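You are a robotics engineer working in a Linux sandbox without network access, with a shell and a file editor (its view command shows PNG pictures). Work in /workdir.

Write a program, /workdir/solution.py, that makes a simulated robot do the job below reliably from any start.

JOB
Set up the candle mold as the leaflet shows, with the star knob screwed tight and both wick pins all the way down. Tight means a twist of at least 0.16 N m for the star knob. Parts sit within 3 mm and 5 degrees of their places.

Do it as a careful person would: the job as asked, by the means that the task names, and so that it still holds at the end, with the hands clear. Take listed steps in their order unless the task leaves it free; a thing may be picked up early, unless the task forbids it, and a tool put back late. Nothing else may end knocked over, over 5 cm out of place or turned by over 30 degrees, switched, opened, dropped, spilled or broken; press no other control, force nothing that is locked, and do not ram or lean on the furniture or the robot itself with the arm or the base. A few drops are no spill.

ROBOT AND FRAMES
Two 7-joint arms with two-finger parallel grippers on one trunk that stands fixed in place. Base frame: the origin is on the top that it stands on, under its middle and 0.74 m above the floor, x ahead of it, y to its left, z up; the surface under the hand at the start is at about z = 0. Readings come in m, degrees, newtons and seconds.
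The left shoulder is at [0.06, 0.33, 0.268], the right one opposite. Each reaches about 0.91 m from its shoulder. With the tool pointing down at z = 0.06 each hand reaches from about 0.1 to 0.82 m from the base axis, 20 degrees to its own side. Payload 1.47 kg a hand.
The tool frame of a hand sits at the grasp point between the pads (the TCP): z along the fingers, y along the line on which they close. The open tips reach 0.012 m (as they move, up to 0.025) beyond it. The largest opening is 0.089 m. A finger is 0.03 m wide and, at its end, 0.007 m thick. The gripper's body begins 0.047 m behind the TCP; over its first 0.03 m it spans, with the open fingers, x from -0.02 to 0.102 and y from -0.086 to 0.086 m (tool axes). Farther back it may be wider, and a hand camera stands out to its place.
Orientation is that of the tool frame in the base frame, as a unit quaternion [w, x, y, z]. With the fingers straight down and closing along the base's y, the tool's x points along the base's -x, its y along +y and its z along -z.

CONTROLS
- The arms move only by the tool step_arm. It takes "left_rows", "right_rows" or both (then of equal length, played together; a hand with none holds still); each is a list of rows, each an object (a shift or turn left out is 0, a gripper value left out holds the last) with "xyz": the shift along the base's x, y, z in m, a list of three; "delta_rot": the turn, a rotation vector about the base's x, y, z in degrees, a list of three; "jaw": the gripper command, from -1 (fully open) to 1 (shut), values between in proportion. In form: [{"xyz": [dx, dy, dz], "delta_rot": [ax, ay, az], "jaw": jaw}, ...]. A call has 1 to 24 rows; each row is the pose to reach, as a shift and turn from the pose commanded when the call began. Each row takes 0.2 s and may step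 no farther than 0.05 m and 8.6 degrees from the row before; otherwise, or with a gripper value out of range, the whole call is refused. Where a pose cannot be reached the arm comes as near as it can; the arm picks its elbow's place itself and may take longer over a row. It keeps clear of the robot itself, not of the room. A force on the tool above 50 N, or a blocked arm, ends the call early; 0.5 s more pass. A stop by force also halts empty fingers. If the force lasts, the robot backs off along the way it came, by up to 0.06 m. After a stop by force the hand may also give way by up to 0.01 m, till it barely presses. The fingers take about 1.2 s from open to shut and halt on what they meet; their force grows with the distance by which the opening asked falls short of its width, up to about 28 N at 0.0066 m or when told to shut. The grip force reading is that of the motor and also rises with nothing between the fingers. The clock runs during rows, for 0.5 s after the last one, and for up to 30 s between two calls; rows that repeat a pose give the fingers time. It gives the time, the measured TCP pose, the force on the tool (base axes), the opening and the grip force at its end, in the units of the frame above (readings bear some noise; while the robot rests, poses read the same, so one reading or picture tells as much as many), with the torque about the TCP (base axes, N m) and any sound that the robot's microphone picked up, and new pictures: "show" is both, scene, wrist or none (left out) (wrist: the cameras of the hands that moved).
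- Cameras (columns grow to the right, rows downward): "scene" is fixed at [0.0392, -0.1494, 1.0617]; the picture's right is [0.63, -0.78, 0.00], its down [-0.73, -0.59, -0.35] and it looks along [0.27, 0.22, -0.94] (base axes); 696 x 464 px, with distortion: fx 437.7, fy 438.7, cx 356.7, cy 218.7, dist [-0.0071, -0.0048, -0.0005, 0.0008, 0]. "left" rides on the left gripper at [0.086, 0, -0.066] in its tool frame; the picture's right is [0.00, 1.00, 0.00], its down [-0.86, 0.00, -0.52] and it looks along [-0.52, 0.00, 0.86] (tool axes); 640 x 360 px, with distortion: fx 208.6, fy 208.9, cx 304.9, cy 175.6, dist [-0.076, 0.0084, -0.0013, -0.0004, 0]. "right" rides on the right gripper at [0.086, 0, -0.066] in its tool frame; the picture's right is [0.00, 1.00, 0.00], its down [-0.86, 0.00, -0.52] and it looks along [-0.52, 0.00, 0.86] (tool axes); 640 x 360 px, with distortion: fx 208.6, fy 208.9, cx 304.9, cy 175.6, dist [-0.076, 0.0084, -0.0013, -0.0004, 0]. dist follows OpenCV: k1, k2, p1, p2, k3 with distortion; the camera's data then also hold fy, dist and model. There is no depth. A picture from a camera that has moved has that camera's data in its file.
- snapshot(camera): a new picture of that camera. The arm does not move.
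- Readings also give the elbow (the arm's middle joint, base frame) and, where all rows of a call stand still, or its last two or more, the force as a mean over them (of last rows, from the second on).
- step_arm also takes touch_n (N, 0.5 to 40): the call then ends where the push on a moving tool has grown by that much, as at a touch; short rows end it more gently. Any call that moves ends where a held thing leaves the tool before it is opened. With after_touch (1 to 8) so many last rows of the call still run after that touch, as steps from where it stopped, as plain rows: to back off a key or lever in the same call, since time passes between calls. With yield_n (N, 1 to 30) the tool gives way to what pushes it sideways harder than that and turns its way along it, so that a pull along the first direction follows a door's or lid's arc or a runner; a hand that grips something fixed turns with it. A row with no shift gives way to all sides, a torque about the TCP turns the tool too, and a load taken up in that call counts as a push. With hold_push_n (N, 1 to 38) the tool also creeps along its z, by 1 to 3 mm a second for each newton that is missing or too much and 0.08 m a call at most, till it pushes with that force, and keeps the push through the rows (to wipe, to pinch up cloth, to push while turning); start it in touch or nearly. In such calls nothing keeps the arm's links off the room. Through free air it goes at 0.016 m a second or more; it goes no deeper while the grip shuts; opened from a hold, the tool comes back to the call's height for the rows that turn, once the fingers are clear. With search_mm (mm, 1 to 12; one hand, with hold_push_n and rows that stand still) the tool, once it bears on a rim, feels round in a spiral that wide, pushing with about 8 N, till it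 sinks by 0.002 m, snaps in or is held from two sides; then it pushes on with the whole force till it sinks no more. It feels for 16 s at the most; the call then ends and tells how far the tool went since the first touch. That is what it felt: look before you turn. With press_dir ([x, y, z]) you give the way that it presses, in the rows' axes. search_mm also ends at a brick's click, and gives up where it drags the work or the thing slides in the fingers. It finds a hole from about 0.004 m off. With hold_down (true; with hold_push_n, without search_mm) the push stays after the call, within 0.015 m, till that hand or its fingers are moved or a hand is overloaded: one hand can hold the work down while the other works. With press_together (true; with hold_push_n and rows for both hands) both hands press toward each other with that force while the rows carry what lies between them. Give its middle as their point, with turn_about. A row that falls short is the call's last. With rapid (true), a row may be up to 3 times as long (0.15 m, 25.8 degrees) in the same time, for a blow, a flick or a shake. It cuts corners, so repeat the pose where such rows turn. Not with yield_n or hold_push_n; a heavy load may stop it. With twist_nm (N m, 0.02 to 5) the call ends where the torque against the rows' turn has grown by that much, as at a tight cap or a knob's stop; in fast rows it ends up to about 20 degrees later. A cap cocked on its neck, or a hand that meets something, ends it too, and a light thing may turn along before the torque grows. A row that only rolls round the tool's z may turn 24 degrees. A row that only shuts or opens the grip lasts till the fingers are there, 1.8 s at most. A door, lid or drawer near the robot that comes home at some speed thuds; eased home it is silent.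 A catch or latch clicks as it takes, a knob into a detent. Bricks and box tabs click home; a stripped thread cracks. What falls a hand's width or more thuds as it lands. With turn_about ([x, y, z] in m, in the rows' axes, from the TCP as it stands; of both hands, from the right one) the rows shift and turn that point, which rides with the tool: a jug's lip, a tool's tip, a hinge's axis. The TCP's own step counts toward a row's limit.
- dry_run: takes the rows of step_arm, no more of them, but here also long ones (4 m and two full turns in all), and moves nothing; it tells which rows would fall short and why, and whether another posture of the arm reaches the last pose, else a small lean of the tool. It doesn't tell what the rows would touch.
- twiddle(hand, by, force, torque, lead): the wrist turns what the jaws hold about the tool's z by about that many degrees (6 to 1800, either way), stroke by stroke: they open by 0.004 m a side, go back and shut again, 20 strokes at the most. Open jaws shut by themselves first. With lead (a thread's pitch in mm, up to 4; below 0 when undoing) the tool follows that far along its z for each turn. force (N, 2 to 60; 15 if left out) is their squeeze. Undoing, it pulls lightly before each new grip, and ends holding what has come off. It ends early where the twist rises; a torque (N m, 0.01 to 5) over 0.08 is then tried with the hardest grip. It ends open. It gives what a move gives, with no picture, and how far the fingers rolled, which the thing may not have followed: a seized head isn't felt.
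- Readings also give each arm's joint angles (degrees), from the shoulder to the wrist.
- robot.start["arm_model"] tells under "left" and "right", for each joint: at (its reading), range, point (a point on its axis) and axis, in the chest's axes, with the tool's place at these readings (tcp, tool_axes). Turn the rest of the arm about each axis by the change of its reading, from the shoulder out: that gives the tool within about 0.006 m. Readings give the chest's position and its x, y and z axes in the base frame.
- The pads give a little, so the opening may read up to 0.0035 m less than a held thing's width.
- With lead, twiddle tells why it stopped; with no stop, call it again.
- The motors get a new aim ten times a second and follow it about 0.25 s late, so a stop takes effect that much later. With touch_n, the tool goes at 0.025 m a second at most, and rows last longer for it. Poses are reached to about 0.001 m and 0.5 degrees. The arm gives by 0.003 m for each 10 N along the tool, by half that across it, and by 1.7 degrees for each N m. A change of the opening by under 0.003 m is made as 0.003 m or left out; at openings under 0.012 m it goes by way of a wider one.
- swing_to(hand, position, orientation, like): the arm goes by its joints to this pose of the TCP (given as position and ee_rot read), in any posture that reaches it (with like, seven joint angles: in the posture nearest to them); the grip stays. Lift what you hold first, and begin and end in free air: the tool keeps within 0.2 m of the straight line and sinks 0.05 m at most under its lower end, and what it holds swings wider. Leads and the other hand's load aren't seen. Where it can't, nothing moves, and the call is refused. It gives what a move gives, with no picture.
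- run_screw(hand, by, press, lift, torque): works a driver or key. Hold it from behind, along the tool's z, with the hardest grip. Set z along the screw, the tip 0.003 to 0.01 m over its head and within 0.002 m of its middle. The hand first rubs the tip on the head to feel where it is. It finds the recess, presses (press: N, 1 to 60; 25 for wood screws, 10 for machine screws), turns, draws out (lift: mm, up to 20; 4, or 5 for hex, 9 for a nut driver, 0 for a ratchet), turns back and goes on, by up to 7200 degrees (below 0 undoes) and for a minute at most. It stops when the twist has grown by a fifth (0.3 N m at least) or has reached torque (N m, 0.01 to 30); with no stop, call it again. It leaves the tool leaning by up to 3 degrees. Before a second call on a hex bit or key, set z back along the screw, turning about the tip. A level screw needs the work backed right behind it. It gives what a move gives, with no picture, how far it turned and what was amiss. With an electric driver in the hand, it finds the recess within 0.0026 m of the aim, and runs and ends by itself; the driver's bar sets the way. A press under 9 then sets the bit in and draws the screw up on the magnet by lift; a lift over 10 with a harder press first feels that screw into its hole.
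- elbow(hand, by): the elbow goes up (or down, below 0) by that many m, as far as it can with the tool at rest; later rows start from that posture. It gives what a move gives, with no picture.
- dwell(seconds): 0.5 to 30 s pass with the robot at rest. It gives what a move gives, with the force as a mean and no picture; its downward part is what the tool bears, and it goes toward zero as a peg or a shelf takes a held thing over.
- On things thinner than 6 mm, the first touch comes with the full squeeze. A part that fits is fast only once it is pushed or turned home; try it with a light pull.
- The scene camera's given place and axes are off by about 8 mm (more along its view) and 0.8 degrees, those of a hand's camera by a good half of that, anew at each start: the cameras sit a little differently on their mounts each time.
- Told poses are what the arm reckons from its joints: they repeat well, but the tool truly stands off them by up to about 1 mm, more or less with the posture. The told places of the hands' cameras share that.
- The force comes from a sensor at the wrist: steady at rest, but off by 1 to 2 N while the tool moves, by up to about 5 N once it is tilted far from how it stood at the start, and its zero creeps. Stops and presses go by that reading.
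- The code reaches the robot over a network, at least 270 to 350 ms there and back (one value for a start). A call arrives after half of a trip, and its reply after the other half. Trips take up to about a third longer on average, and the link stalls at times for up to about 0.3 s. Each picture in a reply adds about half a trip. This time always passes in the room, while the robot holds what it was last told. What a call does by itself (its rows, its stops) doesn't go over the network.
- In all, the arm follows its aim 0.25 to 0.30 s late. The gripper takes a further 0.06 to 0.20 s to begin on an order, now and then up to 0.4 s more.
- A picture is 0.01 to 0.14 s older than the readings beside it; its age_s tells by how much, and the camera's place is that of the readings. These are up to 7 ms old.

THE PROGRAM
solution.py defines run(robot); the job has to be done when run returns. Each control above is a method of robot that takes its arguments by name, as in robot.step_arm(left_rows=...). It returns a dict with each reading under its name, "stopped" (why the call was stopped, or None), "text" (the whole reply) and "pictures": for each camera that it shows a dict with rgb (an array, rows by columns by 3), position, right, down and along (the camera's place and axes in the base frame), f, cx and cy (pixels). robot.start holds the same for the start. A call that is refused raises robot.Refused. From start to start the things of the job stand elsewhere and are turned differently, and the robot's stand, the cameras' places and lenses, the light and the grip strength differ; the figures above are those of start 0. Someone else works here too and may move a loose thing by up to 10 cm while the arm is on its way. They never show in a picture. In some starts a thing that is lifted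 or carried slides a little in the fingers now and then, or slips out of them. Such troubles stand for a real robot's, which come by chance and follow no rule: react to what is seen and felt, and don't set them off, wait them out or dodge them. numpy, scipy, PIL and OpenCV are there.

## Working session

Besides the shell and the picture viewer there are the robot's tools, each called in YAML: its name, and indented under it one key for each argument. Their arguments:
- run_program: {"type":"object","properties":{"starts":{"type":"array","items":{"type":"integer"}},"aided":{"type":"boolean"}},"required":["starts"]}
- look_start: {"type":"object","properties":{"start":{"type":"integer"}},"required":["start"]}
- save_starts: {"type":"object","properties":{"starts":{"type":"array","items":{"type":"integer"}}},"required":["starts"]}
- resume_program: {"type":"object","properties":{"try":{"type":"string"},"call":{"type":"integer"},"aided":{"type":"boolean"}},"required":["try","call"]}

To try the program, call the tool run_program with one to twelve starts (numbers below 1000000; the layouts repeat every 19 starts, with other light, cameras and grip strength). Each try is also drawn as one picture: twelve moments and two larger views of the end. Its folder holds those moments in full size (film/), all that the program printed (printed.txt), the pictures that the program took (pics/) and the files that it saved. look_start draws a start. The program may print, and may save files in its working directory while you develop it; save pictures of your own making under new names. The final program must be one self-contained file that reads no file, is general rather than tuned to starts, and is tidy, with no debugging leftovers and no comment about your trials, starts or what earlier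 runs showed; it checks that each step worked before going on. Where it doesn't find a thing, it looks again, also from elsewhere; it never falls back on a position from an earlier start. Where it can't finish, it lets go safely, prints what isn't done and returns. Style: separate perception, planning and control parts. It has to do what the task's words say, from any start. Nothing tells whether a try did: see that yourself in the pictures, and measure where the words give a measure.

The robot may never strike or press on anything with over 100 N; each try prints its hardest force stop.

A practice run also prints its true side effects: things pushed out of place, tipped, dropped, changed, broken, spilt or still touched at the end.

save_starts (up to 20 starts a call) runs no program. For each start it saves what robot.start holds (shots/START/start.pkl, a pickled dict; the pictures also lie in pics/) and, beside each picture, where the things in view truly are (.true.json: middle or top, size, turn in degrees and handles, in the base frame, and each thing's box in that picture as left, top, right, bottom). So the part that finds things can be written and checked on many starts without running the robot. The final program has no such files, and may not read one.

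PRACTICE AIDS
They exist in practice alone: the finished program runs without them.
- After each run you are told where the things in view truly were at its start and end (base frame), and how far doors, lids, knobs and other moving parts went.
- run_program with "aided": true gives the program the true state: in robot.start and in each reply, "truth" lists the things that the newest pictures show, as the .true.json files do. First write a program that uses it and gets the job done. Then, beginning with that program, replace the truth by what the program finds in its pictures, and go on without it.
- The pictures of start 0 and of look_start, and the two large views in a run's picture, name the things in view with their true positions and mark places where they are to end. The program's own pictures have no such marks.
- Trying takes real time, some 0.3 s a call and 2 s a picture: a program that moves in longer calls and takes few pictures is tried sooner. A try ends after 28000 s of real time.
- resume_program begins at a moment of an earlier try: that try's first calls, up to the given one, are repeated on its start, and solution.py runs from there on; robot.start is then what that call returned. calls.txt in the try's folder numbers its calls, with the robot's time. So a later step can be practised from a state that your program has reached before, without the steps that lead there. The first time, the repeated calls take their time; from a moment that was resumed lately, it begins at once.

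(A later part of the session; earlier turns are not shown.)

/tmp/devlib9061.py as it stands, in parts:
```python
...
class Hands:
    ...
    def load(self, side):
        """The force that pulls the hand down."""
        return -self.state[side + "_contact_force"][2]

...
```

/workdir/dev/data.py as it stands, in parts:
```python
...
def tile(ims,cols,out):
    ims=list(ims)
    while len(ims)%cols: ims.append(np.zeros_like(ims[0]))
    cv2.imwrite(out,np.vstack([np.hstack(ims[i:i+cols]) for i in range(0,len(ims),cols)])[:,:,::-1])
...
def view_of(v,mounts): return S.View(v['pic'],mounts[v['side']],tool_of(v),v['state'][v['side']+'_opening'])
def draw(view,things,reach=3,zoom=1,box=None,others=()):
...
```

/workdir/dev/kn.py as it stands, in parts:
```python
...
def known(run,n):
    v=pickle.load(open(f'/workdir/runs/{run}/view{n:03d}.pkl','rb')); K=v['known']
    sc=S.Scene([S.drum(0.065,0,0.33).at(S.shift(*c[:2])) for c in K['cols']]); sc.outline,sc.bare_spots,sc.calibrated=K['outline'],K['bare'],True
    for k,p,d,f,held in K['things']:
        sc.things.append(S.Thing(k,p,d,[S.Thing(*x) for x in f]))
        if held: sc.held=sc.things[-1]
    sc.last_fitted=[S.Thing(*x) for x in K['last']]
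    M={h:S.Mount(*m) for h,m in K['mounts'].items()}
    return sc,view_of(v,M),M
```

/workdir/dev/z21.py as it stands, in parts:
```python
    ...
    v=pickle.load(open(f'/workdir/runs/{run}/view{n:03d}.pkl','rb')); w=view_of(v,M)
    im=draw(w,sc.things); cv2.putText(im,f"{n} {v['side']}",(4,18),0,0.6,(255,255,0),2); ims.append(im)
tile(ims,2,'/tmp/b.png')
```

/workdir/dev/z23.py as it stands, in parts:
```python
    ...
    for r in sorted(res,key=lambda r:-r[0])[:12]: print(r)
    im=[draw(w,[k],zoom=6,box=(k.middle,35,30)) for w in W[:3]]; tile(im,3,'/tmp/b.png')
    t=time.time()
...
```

```bash
cd /workdir; grep -n "search\|take (\|lower\|touch_n': 3" runs/045_start226/log.txt | cut -c1-170 | sed -n '1,140p'
```

```text
33:>> take ('se:r0', 1.8)
68:>> lower 
69:   c43 t98 step_ r 8x xyz=[0.0, 0.0, -7.2] {'touch_n': 3} -> [430.7, -48.8, 38.8] F[-0.4, -0.1, 0.4] Tz0.0 op45.2/24 stopped in row 7 (right hand): the force on the to
71:<< lower 1.3
79:>> take ('se:l0', 2.3)
105:>> search 
107:<< search [('base', [476.0, -53.0, 68.0], 0), ('seal', [451.0, -113.0, 9.0], 0), [('seal', 1)]]
110:>> take ('se:r0', 2.8)
120:>> take ('se:r-120*', 19.4)
143:   c82 t178 step_ r 12x xyz=[0.0, 0.0, -12.0] {'touch_n': 3} -> [448.2, -183.3, 35.3] F[1.2, 1.5, 0.0] Tz0.19 op44.8/26 stopped in row 10 (right hand): the force on t
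147:>> search 
149:<< search [('base', [475.0, -50.0, 68.0], 0), ('seal', [444.0, -181.0, 9.0], 178), [('seal', 1)]]
152:>> take ('se:r-120*', 18.8)
174:   c98 t214 step_ r 12x xyz=[0.0, 0.0, -12.0] {'touch_n': 3} -> [447.9, -182.6, 35.0] F[0.9, 1.2, -0.1] Tz0.14 op45.2/24 stopped in row 9 (right hand): the force on t
178:>> search 
180:<< search [('base', [475.0, -51.0, 68.0], 0), ('seal', [443.0, -181.0, 9.0], 178), [('seal', 1)]]
183:>> take ('se:r-120*', 18.7)
205:   c114 t248 step_ r 12x xyz=[0.0, 0.0, -12.0] {'touch_n': 3} -> [448.4, -184.4, 33.8] F[0.9, 1.5, 0.2] Tz0.19 op45.2/24 stopped in row 10 (right hand): the force on 
209:>> search 
211:<< search [('base', [475.0, -51.0, 68.0], 0), ('seal', [442.0, -182.0, 9.0], 180), [('seal', 1)]]
214:>> take ('se:r-120*', 18.5)
236:   c130 t282 step_ r 12x xyz=[0.0, 0.0, -12.0] {'touch_n': 3} -> [448.2, -183.4, 34.3] F[0.3, 1.2, 0.2] Tz0.16 op45.2/25 stopped in row 9 (right hand): the force on t
240:>> search 
242:<< search [('base', [475.0, -50.0, 68.0], 0), ('seal', [442.0, -181.0, 9.0], 176), [('seal', 1)]]
245:>> take ('se:r-120*', 19.0)
267:   c146 t318 step_ r 12x xyz=[0.0, 0.0, -12.0] {'touch_n': 3} -> [447.4, -183.8, 34.9] F[0.7, 0.9, 0.0] Tz0.12 op45.2/25 stopped in row 9 (right hand): the force on t
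271:>> search 
273:<< search [('base', [475.0, -50.0, 68.0], 0), ('seal', [443.0, -181.0, 9.0], 180), [('seal', 1)]]
276:>> take ('se:r-120*', 18.9)
298:   c162 t354 step_ r 12x xyz=[0.0, 0.0, -12.0] {'touch_n': 3} -> [448.5, -183.8, 34.5] F[0.8, 1.3, 0.3] Tz0.18 op44.8/24 stopped in row 9 (right hand): the force on t
302:>> search 
304:<< search [('base', [475.0, -50.0, 68.0], 0), ('seal', [442.0, -181.0, 9.0], 179), [('seal', 1)]]
307:>> take ('se:r-120*', 18.7)
329:   c178 t391 step_ r 12x xyz=[0.0, 0.0, -12.0] {'touch_n': 3} -> [447.1, -184.0, 35.4] F[1.1, 0.9, 0.0] Tz0.14 op44.8/25 stopped in row 9 (right hand): the force on t
333:>> search 
335:<< search [('base', [475.0, -50.0, 68.0], 0), ('seal', [443.0, -182.0, 9.0], 179), [('seal', 1)]]
338:>> take ('se:r-120*', 18.5)
360:   c194 t425 step_ r 12x xyz=[0.0, 0.0, -12.0] {'touch_n': 3} -> [446.4, -182.8, 36.7] F[1.0, 1.3, 0.0] Tz0.17 op45.2/26 stopped in row 10 (right hand): the force on 
364:>> search 
366:<< search [('base', [475.0, -50.0, 68.0], 0), ('seal', [445.0, -182.0, 9.0], 179), [('seal', 1)]]
369:>> take ('se:r-120*', 18.6)
391:   c210 t460 step_ r 12x xyz=[0.0, 0.0, -12.0] {'touch_n': 3} -> [449.2, -184.0, 32.6] F[1.1, 1.4, 0.4] Tz0.2 op45.2/24 stopped in row 10 (right hand): the force on t
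395:>> search 
397:<< search [('base', [475.0, -50.0, 68.0], 0), ('seal', [442.0, -181.0, 9.0], 177), [('seal', 1)]]
400:>> take ('se:r-120*', 18.9)
422:   c226 t496 step_ r 12x xyz=[0.0, 0.0, -12.0] {'touch_n': 3} -> [448.6, -184.2, 34.4] F[0.7, 1.5, 0.0] Tz0.2 op44.8/26 stopped in row 10 (right hand): the force on t
426:>> search 
428:<< search [('base', [475.0, -51.0, 68.0], 0), ('seal', [442.0, -181.0, 9.0], 179), [('seal', 1)]]
431:>> take ('se:r-120*', 18.5)
453:   c242 t533 step_ r 12x xyz=[0.0, 0.0, -12.0] {'touch_n': 3} -> [450.2, -184.4, 36.5] F[1.3, 1.5, 0.0] Tz0.23 op44.4/25 stopped in row 10 (right hand): the force on 
457:>> search 
459:<< search [('base', [475.0, -50.0, 68.0], 0), ('seal', [442.0, -181.0, 9.0], 178), [('seal', 1)]]
462:>> take ('se:r-120*', 18.8)
484:   c258 t570 step_ r 12x xyz=[0.0, 0.0, -12.0] {'touch_n': 3} -> [449.4, -184.3, 34.5] F[0.9, 1.2, 0.2] Tz0.17 op44.4/26 stopped in row 9 (right hand): the force on t
488:>> search 
490:<< search [('base', [474.0, -50.0, 68.0], 0), ('seal', [442.0, -181.0, 9.0], 177), [('seal', 1)]]
493:>> take ('se:r-120*', 18.8)
515:   c274 t605 step_ r 12x xyz=[0.0, 0.0, -12.0] {'touch_n': 3} -> [447.3, -183.8, 34.8] F[0.5, 1.2, -0.1] Tz0.15 op45.2/25 stopped in row 10 (right hand): the force on
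519:>> search 
521:<< search [('base', [475.0, -51.0, 68.0], 0), ('seal', [443.0, -182.0, 9.0], 179), [('seal', 1)]]
524:>> take ('se:r-120*', 18.6)
546:   c290 t641 step_ r 12x xyz=[0.0, 0.0, -12.0] {'touch_n': 3} -> [447.8, -184.2, 34.8] F[0.3, 1.1, 0.0] Tz0.13 op45.2/26 stopped in row 9 (right hand): the force on t
550:>> search 
552:<< search [('base', [475.0, -50.0, 68.0], 0), ('seal', [444.0, -182.0, 9.0], 179), [('seal', 1)]]
555:>> take ('se:r-120*', 18.6)
577:   c306 t677 step_ r 12x xyz=[0.0, 0.0, -12.0] {'touch_n': 3} -> [447.8, -183.2, 37.2] F[0.7, 0.8, 0.3] Tz0.13 op45.2/24 stopped in row 11 (right hand): the force on 
581:>> search 
583:<< search [('base', [474.0, -51.0, 68.0], 0), ('seal', [446.0, -182.0, 9.0], 179), [('seal', 1)]]
586:>> take ('se:r-120*', 18.6)
608:   c322 t713 step_ r 12x xyz=[0.0, 0.0, -12.0] {'touch_n': 3} -> [447.7, -183.3, 34.6] F[0.7, 1.2, 0.0] Tz0.13 op45.2/24 stopped in row 10 (right hand): the force on 
612:>> search 
614:<< search [('base', [475.0, -50.0, 68.0], 0), ('seal', [443.0, -180.0, 9.0], 179), [('seal', 1)]]
617:>> take ('se:r-120*', 18.7)
639:   c338 t750 step_ r 12x xyz=[0.0, 0.0, -12.0] {'touch_n': 3} -> [446.4, -184.5, 36.6] F[0.4, 0.7, 0.0] Tz0.1 op44.4/26 stopped in row 8 (right hand): the force on th
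643:>> search 
645:<< search [('base', [475.0, -50.0, 68.0], 0), ('seal', [445.0, -184.0, 9.0], 180), [('seal', 1)]]
648:>> take ('se:r-120*', 18.5)
670:   c354 t784 step_ r 12x xyz=[0.0, 0.0, -12.0] {'touch_n': 3} -> [447.2, -183.9, 36.0] F[0.4, 1.1, 0.1] Tz0.13 op45.2/25 stopped in row 9 (right hand): the force on t
674:>> search 
676:<< search [('base', [474.0, -51.0, 68.0], 0), ('seal', [442.0, -182.0, 9.0], 178), [('seal', 1)]]
679:>> take ('se:r-120*', 18.6)
702:   c371 t821 step_ r 7x xyz=[0.0, 0.0, -6.0] {'touch_n': 3} -> [482.3, -232.5, 76.2] F[-1.7, -1.5, 2.2] Tz0.27 op44.4/24 
706:>> search 
718:<< search [('base', [474.0, -50.0, 68.0], 0), ('seal', [480.0, -231.0, 9.0], 0), [('seal', 1)]]
721:>> take ('se:r0', 1.8)
757:>> lower 
758:   c401 t875 step_ r 8x xyz=[0.0, 0.0, -7.5] {'touch_n': 3} -> [521.0, -53.4, 39.5] F[-0.9, -0.7, 0.5] Tz0.0 op45.2/27 stopped in row 6 (right hand): the force on the
760:<< lower 0.9
768:>> take ('tu:l0', 0.7)
828:   c433 t928 step_ l 12x xyz=[0.0, 0.0, -12.0] {'touch_n': 3} -> [440.8, -200.9, 88.5] F[0.6, -0.5, 1.0] Tz0.01 op48.4/26 stopped in row 3 (left hand): the force on t
835:>> take ('tu:r0', 0.6)
855:>> search 
857:<< search [('base', [476.0, -49.0, 68.0], 0), ('tube', [874.0, 1.0, 26.0], 91), ('tube', [442.0, -199.0, 42.0], 0), [('tube', -1)]]
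860:>> take ('tu:r0', 0.4)
894:>> lower 
895:   c464 t980 step_ r 13x xyz=[0.0, 0.0, -12.8] {'touch_n': 3} -> [431.0, -48.4, 97.3] F[-0.3, -0.5, 0.0] Tz0.01 op49.2/27 stopped in row 13 (right hand): the force on
897:<< lower -0.9
905:>> take ('tu:r-50', 5.9)
913:>> take ('tu:r-50', 6.1)
948:>> lower 
949:   c486 t1017 step_ r 14x xyz=[0.0, 0.0, -13.1] {'touch_n': 3} -> [530.9, -60.1, 102.3] F[0.3, 0.6, -0.6] Tz0.11 op49.2/27 stopped in row 11 (right hand): the force o
951:<< lower -0.5
960:>> take ('tu:r0', 0.3)
994:>> lower 
995:   c505 t1047 step_ r 13x xyz=[0.0, 0.0, -12.9] {'touch_n': 3} -> [520.9, -51.8, 97.5] F[-0.2, -0.4, 0.5] Tz0.0 op49.2/26 stopped in row 13 (right hand): the force on
997:<< lower 0.3
1005:>> take ('yo:r0', 2.4)
1041:>> lower 
1042:   c526 t1082 step_ r 19x xyz=[0.0, 0.0, -24.4] {'touch_n': 3} -> [475.7, -50.3, 128.7] F[-0.5, -0.9, 0.6] Tz0.01 op20.0/28 stopped in row 19 (right hand): the force
1044:<< lower 0.0
1052:>> take ('kn:r-120*', 9.2)
1062:>> take ('kn:r-10*', 4.5)
1086:   c549 t1129 step_ r 12x xyz=[0.0, 0.0, -12.0] {'touch_n': 3} -> [556.3, -158.8, 35.7] F[-0.6, -0.9, 1.2] Tz0.04 op32.0/27 stopped in row 12 (right hand): the force
1093:>> take ('kn:l0', 1.0)
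1130:>> lower 
1131:   c570 t1168 step_ l 6x xyz=[0.0, 0.0, -5.2] {'touch_n': 3} -> [475.3, -52.3, 160.3] F[0.1, -0.6, 1.0] Tz0.02 op32.0/28 stopped in row 6 (left hand): the force on t
1133:<< lower -0.9
1186:>> take ('pi:l0', 1.2)
1223:>> lower 
1224:   c631 t1423 step_ l 9x xyz=[0.0, 0.0, -8.0] {'touch_n': 3} -> [429.7, -50.0, 237.1] F[0.4, -0.4, 0.4] Tz0.02 op13.6/28 
1225:   c632 t1428 step_ l 21x xyz=[0.0, 0.0, -82.6] {'touch_n': 3} -> [430.1, -50.4, 154.1] F[0.6, -0.4, 0.4] Tz0.02 op13.6/28 
1226:   c633 t1431 step_ l 10x xyz=[0.0, 0.0, -9.6] {'touch_n': 3} -> [430.2, -50.6, 146.4] F[-0.1, 0.3, 3.1] Tz0.01 op13.6/28 
1228:<< lower -0.1
1236:>> take ('pi:r0', 1.3)
1276:>> lower 
1277:   c656 t1469 step_ r 9x xyz=[0.0, 0.0, -8.0] {'touch_n': 3} -> [520.5, -52.0, 236.3] F[-0.4, -0.4, 0.1] Tz0.01 op14.0/28 
1278:   c657 t1474 step_ r 21x xyz=[0.0, 0.0, -82.9] {'touch_n': 3} -> [520.6, -52.4, 153.4] F[-0.7, -0.3, 0.0] Tz0.01 op14.0/28 
1279:   c658 t1477 step_ r 10x xyz=[0.0, 0.0, -10.0] {'touch_n': 3} -> [520.9, -52.0, 144.9] F[-0.5, -0.2, 2.4] Tz0.02 op14.0/28 
1281:<< lower -0.5
```

```bash
cd /workdir/dev; export OMP_NUM_THREADS=1; cat kn.py; python3 - <<'E'
from kn import *
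run='045_start226'
ims=[]
for n in (28,29,30,31,33,34):
    sc,w,M=known(run,n)
    v=pickle.load(open(f'/workdir/runs/{run}/view{n:03d}.pkl','rb')); w=view_of(v,M)
    im=draw(w,sc.things); cv2.putText(im,f"{n} {v['side']}",(4,18),0,0.6,(255,255,0),2); ims.append(im)
    print(n,[(t.kind,(t.middle*1000).round(),round(t.tilt)) for t in sc.things if t.kind=='seal'])
tile(ims,2,'/tmp/b.png')
E
```

```text
from data import *
def known(run,n):
    v=pickle.load(open(f'/workdir/runs/{run}/view{n:03d}.pkl','rb')); K=v['known']
    sc=S.Scene([S.drum(0.065,0,0.33).at(S.shift(*c[:2])) for c in K['cols']]); sc.outline,sc.bare_spots,sc.calibrated=K['outline'],K['bare'],True
    for k,p,d,f,held in K['things']:
        sc.things.append(S.Thing(k,p,d,[S.Thing(*x) for x in f]))
        if held: sc.held=sc.things[-1]
    sc.last_fitted=[S.Thing(*x) for x in K['last']]
    M={h:S.Mount(*m) for h,m in K['mounts'].items()}
    return sc,view_of(v,M),M
28 [('seal', array([ 444., -180.,    8.]), 176)]
29 [('seal', array([ 444., -180.,  154.]), 179)]
30 [('seal', array([ 440., -180.,  156.]), 173)]
31 []
33 [('seal', array([ 443., -180.,    8.]), 179)]
34 [('seal', array([ 443., -179.,  155.]), 178)]
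```

View /tmp/b.png

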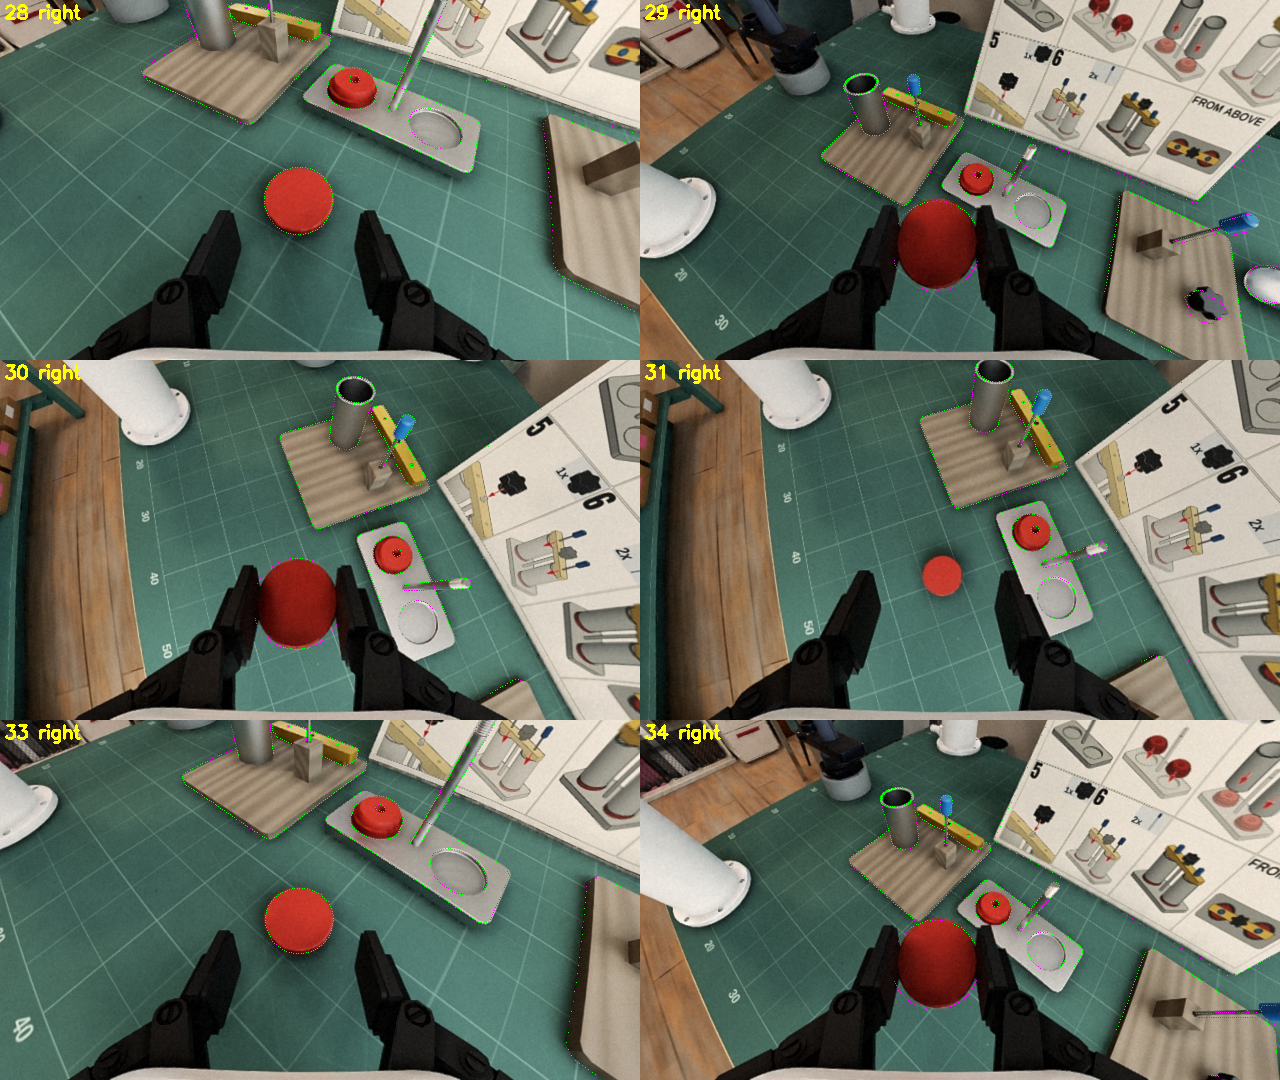

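```bash
cd /workdir/dev; cat z23.py; cat src/35_grasps.py
```

```text
from kn import *
import time
from collections import Counter
def planner(run,sc,n):
    start=pickle.load(open('/workdir/shots/%d/start.pkl'%(int(run.split('start')[1])%19),'rb'))
    arms={h:S.Arm(h,start) for h in S.SIDES}; st=pickle.load(open(f'/workdir/runs/{run}/view{n:03d}.pkl','rb'))['state']
    return S.Planner(arms,sc,lambda h:np.array(st[h+'_joint angles']))
if __name__=='__main__':
    run='044_start218'
    sc,w,M=known(run,60); W=[view_of(pickle.load(open(f'/workdir/runs/{run}/view{m:03d}.pkl','rb')),M) for m in (56,57,58,59)]
    sc.discover(W,W,['knob']); k=sc.of_kind('knob')[0]; L=sc.of_kind('leaflet')[0]
    T=S.invert(L.pose)@k.pose; print(k.middle,k.tilt,'in leaflet',S.carry(S.invert(L.pose),k.middle),T[:3,2],'depth',min(s.distance(k.points()).min() for s in L.solids()))
    P=planner(run,sc,60); space=P.space('right',k); names=['table','other']+[t.kind+str(i) for t in sc.things if t is not k for i,s in enumerate(t.solids())]+['mast']*3+['col','col']
    res=[]
    for g in [*S.usual_grasps('knob'),*S.other_grasps('knob',5)]:
        poses=k.pose@S.twins_of('knob')@g.pose; poses=poses[poses[:,2,2]<-0.3]
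        if len(poses):
            G=np.minimum(space.hand_gaps(poses,g.wide),space.hand_gaps(poses,g.width))
            for p,r in zip(poses,G): res.append((r.min(),names[r.argmin()],g.width,g.pitch,p[:3,2].round(2),p[:3,0].round(2),np.sort(r)[:3].round(4)))
    for r in sorted(res,key=lambda r:-r[0])[:12]: print(r)
    im=[draw(w,[k],zoom=6,box=(k.middle,35,30)) for w in W[:3]]; tile(im,3,'/tmp/b.png')
    t=time.time()
    T=P.fetch([k],S.Goal(sc.of_kind('base')[0].pose@S.seat_of('knob',0),True)); print(T.take.side,T.grasp.width,T.grasp.pitch,T.cost,T.goal.on_mold,T.goal.pose.round(2),time.time()-t)


@dataclass(eq=False)
class Grasp:
    """A tool pose in the part's frame, the opening that holds the part, and the opening to come with."""
    pose: np.ndarray
    width: float
    pitch: float
    cost: float

    @property
    def wide(self):
        return min(self.width + 0.018, FULL_OPENING)

    @property
    def in_line(self):
        """Whether a roll of the hand turns the part about its own axis."""
        return angle_between(self.pose[:3, 2], -UP) < 4 and np.linalg.norm(invert(self.pose)[:2, 3]) < 0.003


def pinch(width, spot, pitch, across=0.0, depth=0.0, cost=0.0):
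    """A grasp that closes along the y of a frame in the part, coming down its z but for the pitch.

    The frame's origin lies "depth" behind the fingertips and "across" off their middle.
    """
    pose = spot @ spin("x", 180) @ spin("y", pitch) @ shift(-across, 0, depth - tip_reach(width))
    return Grasp(pose, width, pitch, cost + 0.3 * (pitch < 0))


def usual_grasps(kind):
    """Grasps from about the part's upper side that leave its foot free for the seat."""
    for pitch in range(-60, 61, 10):
        sine, cost = np.sin(np.radians(abs(pitch))), (abs(pitch) / 25) ** 1.5
        corner = -np.sign(pitch) * min(0.008, 0.0004 * abs(pitch))
        dip = (0.015 - abs(corner)) * sine
        if kind == "seal" and abs(pitch) <= 40:
            yield pinch(2 * FLANGE_RADIUS, shift(z=0.0045 + dip), pitch, corner, cost=cost)
        elif kind == "tube":
            for grip, more in ((0.030, 0.0), (0.018, 1.0)):
                yield pinch(2 * TUBE_RADIUS, shift(z=TUBE_LENGTH - grip), pitch, corner, cost=cost + more)
        elif kind == "yoke" and abs(pitch) <= 30:
            yield pinch(YOKE[1], shift(z=0.004 + 0.015 * sine), pitch, cost=cost)
        elif kind == "knob":
            spot = shift(z=max(HUB_TOP, 0.003 + 0.015 * sine))
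            yield pinch(STAR_FLATS, spot, pitch, cost=cost)
            yield pinch(2 * STAR_RADIUS, spot @ spin("z", 30), pitch, cost=cost + 1)
        elif kind == "pin":
            yield pinch(2 * HEAD_RADIUS, shift(z=HEAD_BOTTOM + 0.003 + dip), pitch, corner, cost=cost)


# Where else a part can be pinched: (width, frame in the part, least depth between the pads).
PINCHES = {
    "seal": [(2 * FLANGE_RADIUS, shift(z=0.006), 0.001), (2 * PLUG_RADIUS, shift(z=0.013), 0.002)],
    "tube": [(2 * TUBE_RADIUS, shift(z=TUBE_LENGTH - grip), 0.004) for grip in (0.024, 0.012)],
    "yoke": [(YOKE[1], shift(x, 0, z), 0.002) for x, z in ((0.0, 0.012), (-0.055, 0.009), (0.055, 0.009))]
    + [(YOKE[2], shift(0.05, 0, 0.009) @ spin("x", turn), 0.002) for turn in (-90, 90)],
    "knob": [(STAR_FLATS, shift(z=0.017), 0.003), (KNOB_TOP, shift(z=KNOB_TOP / 2) @ spin("x", 90), 0.003)]
    + [(2 * STAR_RADIUS, shift(z=height) @ spin("z", 30), 0.002) for height in (0.017, 0.0135)]
    + [(2 * HUB_RADIUS, shift(z=0.0015) @ spin("z", turn), 0.002) for turn in (0, 30)],
    "pin": [(2 * HEAD_RADIUS, shift(z=0.107), 0.002)]
    + [(2 * SHAFT_RADIUS, shift(z=height), 0.0015) for height in (0.075, 0.05)],
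}


def other_grasps(kind, step):
    """Grasps from any side, for parts that lie awkwardly.

    A seal's plug and the knob's hub are the last resort, since the fingers get little hold on them.
    """
    for (width, spot, depth), pitch, across in itertools.product(PINCHES[kind], range(-180, 180, step),
                                                                 (0.0, -0.009, 0.009)):
        depth += 0.003 * abs(np.sin(np.radians(pitch))) * (kind != "pin")
        last_resort = width in (2 * PLUG_RADIUS, 2 * HUB_RADIUS)
        cost = 2 + abs(pitch) / 60 + 50 * abs(across) + 100 * abs(spot[0, 3]) + 4 * last_resort
        yield pinch(width, spot, pitch, across, depth, cost)


@dataclass
class Visit:
    """A reach to a tool pose: the first posture, the corners of the ways in and out, and the gap under the part."""
    side: str
    joints: np.ndarray
    way_in: list
    way_out: list
    cost: float
    gap: float = 0.0


CLEAR_HEIGHT, BACK_OFF = 0.145, 0.04


def ways_up(arm, pose, first, below):
    """Ways from a tool pose, through a first shift, to where what hangs "below" the TCP is over everything."""
    near = moved(pose, first)
    home = unit((arm.shoulder - pose[:3, 3]) * (1, 1, 0))
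    rise = max(CLEAR_HEIGHT + below - near[2, 3], 0.015)
    for inward in (0.0, 0.04, 0.09, 0.15, -0.05):
        yield [near, moved(near, rise * UP + inward * home)]


def hang_of(load):
    return max(0.03, -min(solid.surface()[:, 2].min() for solid in load.solids()))


def plan_visit(space, pose, opening, load, lift, joints_now, taking, roll):
    """Plans the empty way (along the fingers) and the loaded way (upward) to and from a tool pose."""
    arm = space.arm
    postures = arm.postures(pose)
    if not len(postures):
        return None
    costs = arm.strain(postures) + np.abs(postures - joints_now).max(1) / 300
    costs[(space.link_gaps(postures) < 0) | (arm.room_to_roll(postures) < roll)] = np.inf
    below = hang_of(Thing(load.kind, frame(pose[:3, :3]) @ load.pose))

    def load_passes(path):
        """A part that is taken from right beside something only has to get steadily away from that."""
        tools = arm.tool(path[int(lift / 0.012) + 1:])
        gaps, way = space.load_gaps(tools, load), cdist(tools[:, :3, 3], tools[:1, :3, 3])
        return (gaps > taking * np.minimum(gaps[0] - 0.001 + 0.15 * way, 0)).all()

    def hand_passes(path):
        """The open hand has to keep off the part itself."""
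        centres, radii = hand_balls(opening)
        return all((solid.at(pose).distance(carry(arm.tool(path), centres)) > radii).all() for solid in load.solids())

    def first_free(joints, ways, passes):
        for way in ways:
            path = arm.follow(joints, way)
            if path is not None and space.path_gaps(path, opening).min() > 0 and passes(path):
                return way, path[-1]
        return None

    for _ in range(4):
        best = int(np.argmin(costs))
        if not np.isfinite(costs[best]):
            break
        joints, cost = postures[best], costs[best]
        costs[np.abs(postures - joints).max(1) < 25] = np.inf
        empty = first_free(joints, ways_up(arm, pose, -BACK_OFF * pose[:3, 2], 0.03), hand_passes)
        loaded = empty and first_free(joints, ways_up(arm, pose, lift * UP, below), load_passes)
        if loaded:
            (way_in, begin), (way_out, _) = (empty, loaded) if taking else (loaded, empty)
            return Visit(arm.side, begin, way_in[::-1] + [pose], way_out, float(cost))
    return None


def tool_poses(space, part_poses, grasp):
    """The (cost, tool pose) pairs of a grasp at which the hand is free and maybe in reach, cheapest first."""
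    poses = part_poses @ grasp.pose
    wrist = poses[:, :3, 3] - WRIST_TO_TCP[2] * poses[:, :3, 2] - space.arm.shoulder
    poses = poses[(poses[:, 2, 2] < -0.3) & (np.linalg.norm(wrist, axis=1) < 0.72)]
    if not len(poses):
        return []
    gaps = np.minimum(space.hand_gaps(poses, grasp.wide), space.hand_gaps(poses, grasp.width))
    costs = (np.maximum(0, 1 - gaps / 0.015) ** 2).sum(1) + 2 * (1 + poses[:, 2, 2]) + 3 * np.abs(poses[:, 2, 1])
    return [(costs[i], poses[i]) for i in np.argsort(costs) if gaps[i].min() > 0]


def best_visit(space, kind, part_poses, grasp, joints_now, taking, lift, roll=0.0):
    """The best of the first few visits that work with this grasp at any of the part's poses."""
    load, best, tries = Thing(kind, invert(grasp.pose)), None, 0
    for cost, pose in tool_poses(space, part_poses, grasp):
        if best is not None and (cost + 0.3 > best.cost or tries > 5):
            break
        visit = plan_visit(space, pose, grasp.wide, load, lift, joints_now, taking, roll)
        tries += visit is not None
        if visit is not None and (best is None or visit.cost + cost < best.cost):
            visit.cost += cost
            best = visit
    return best
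```

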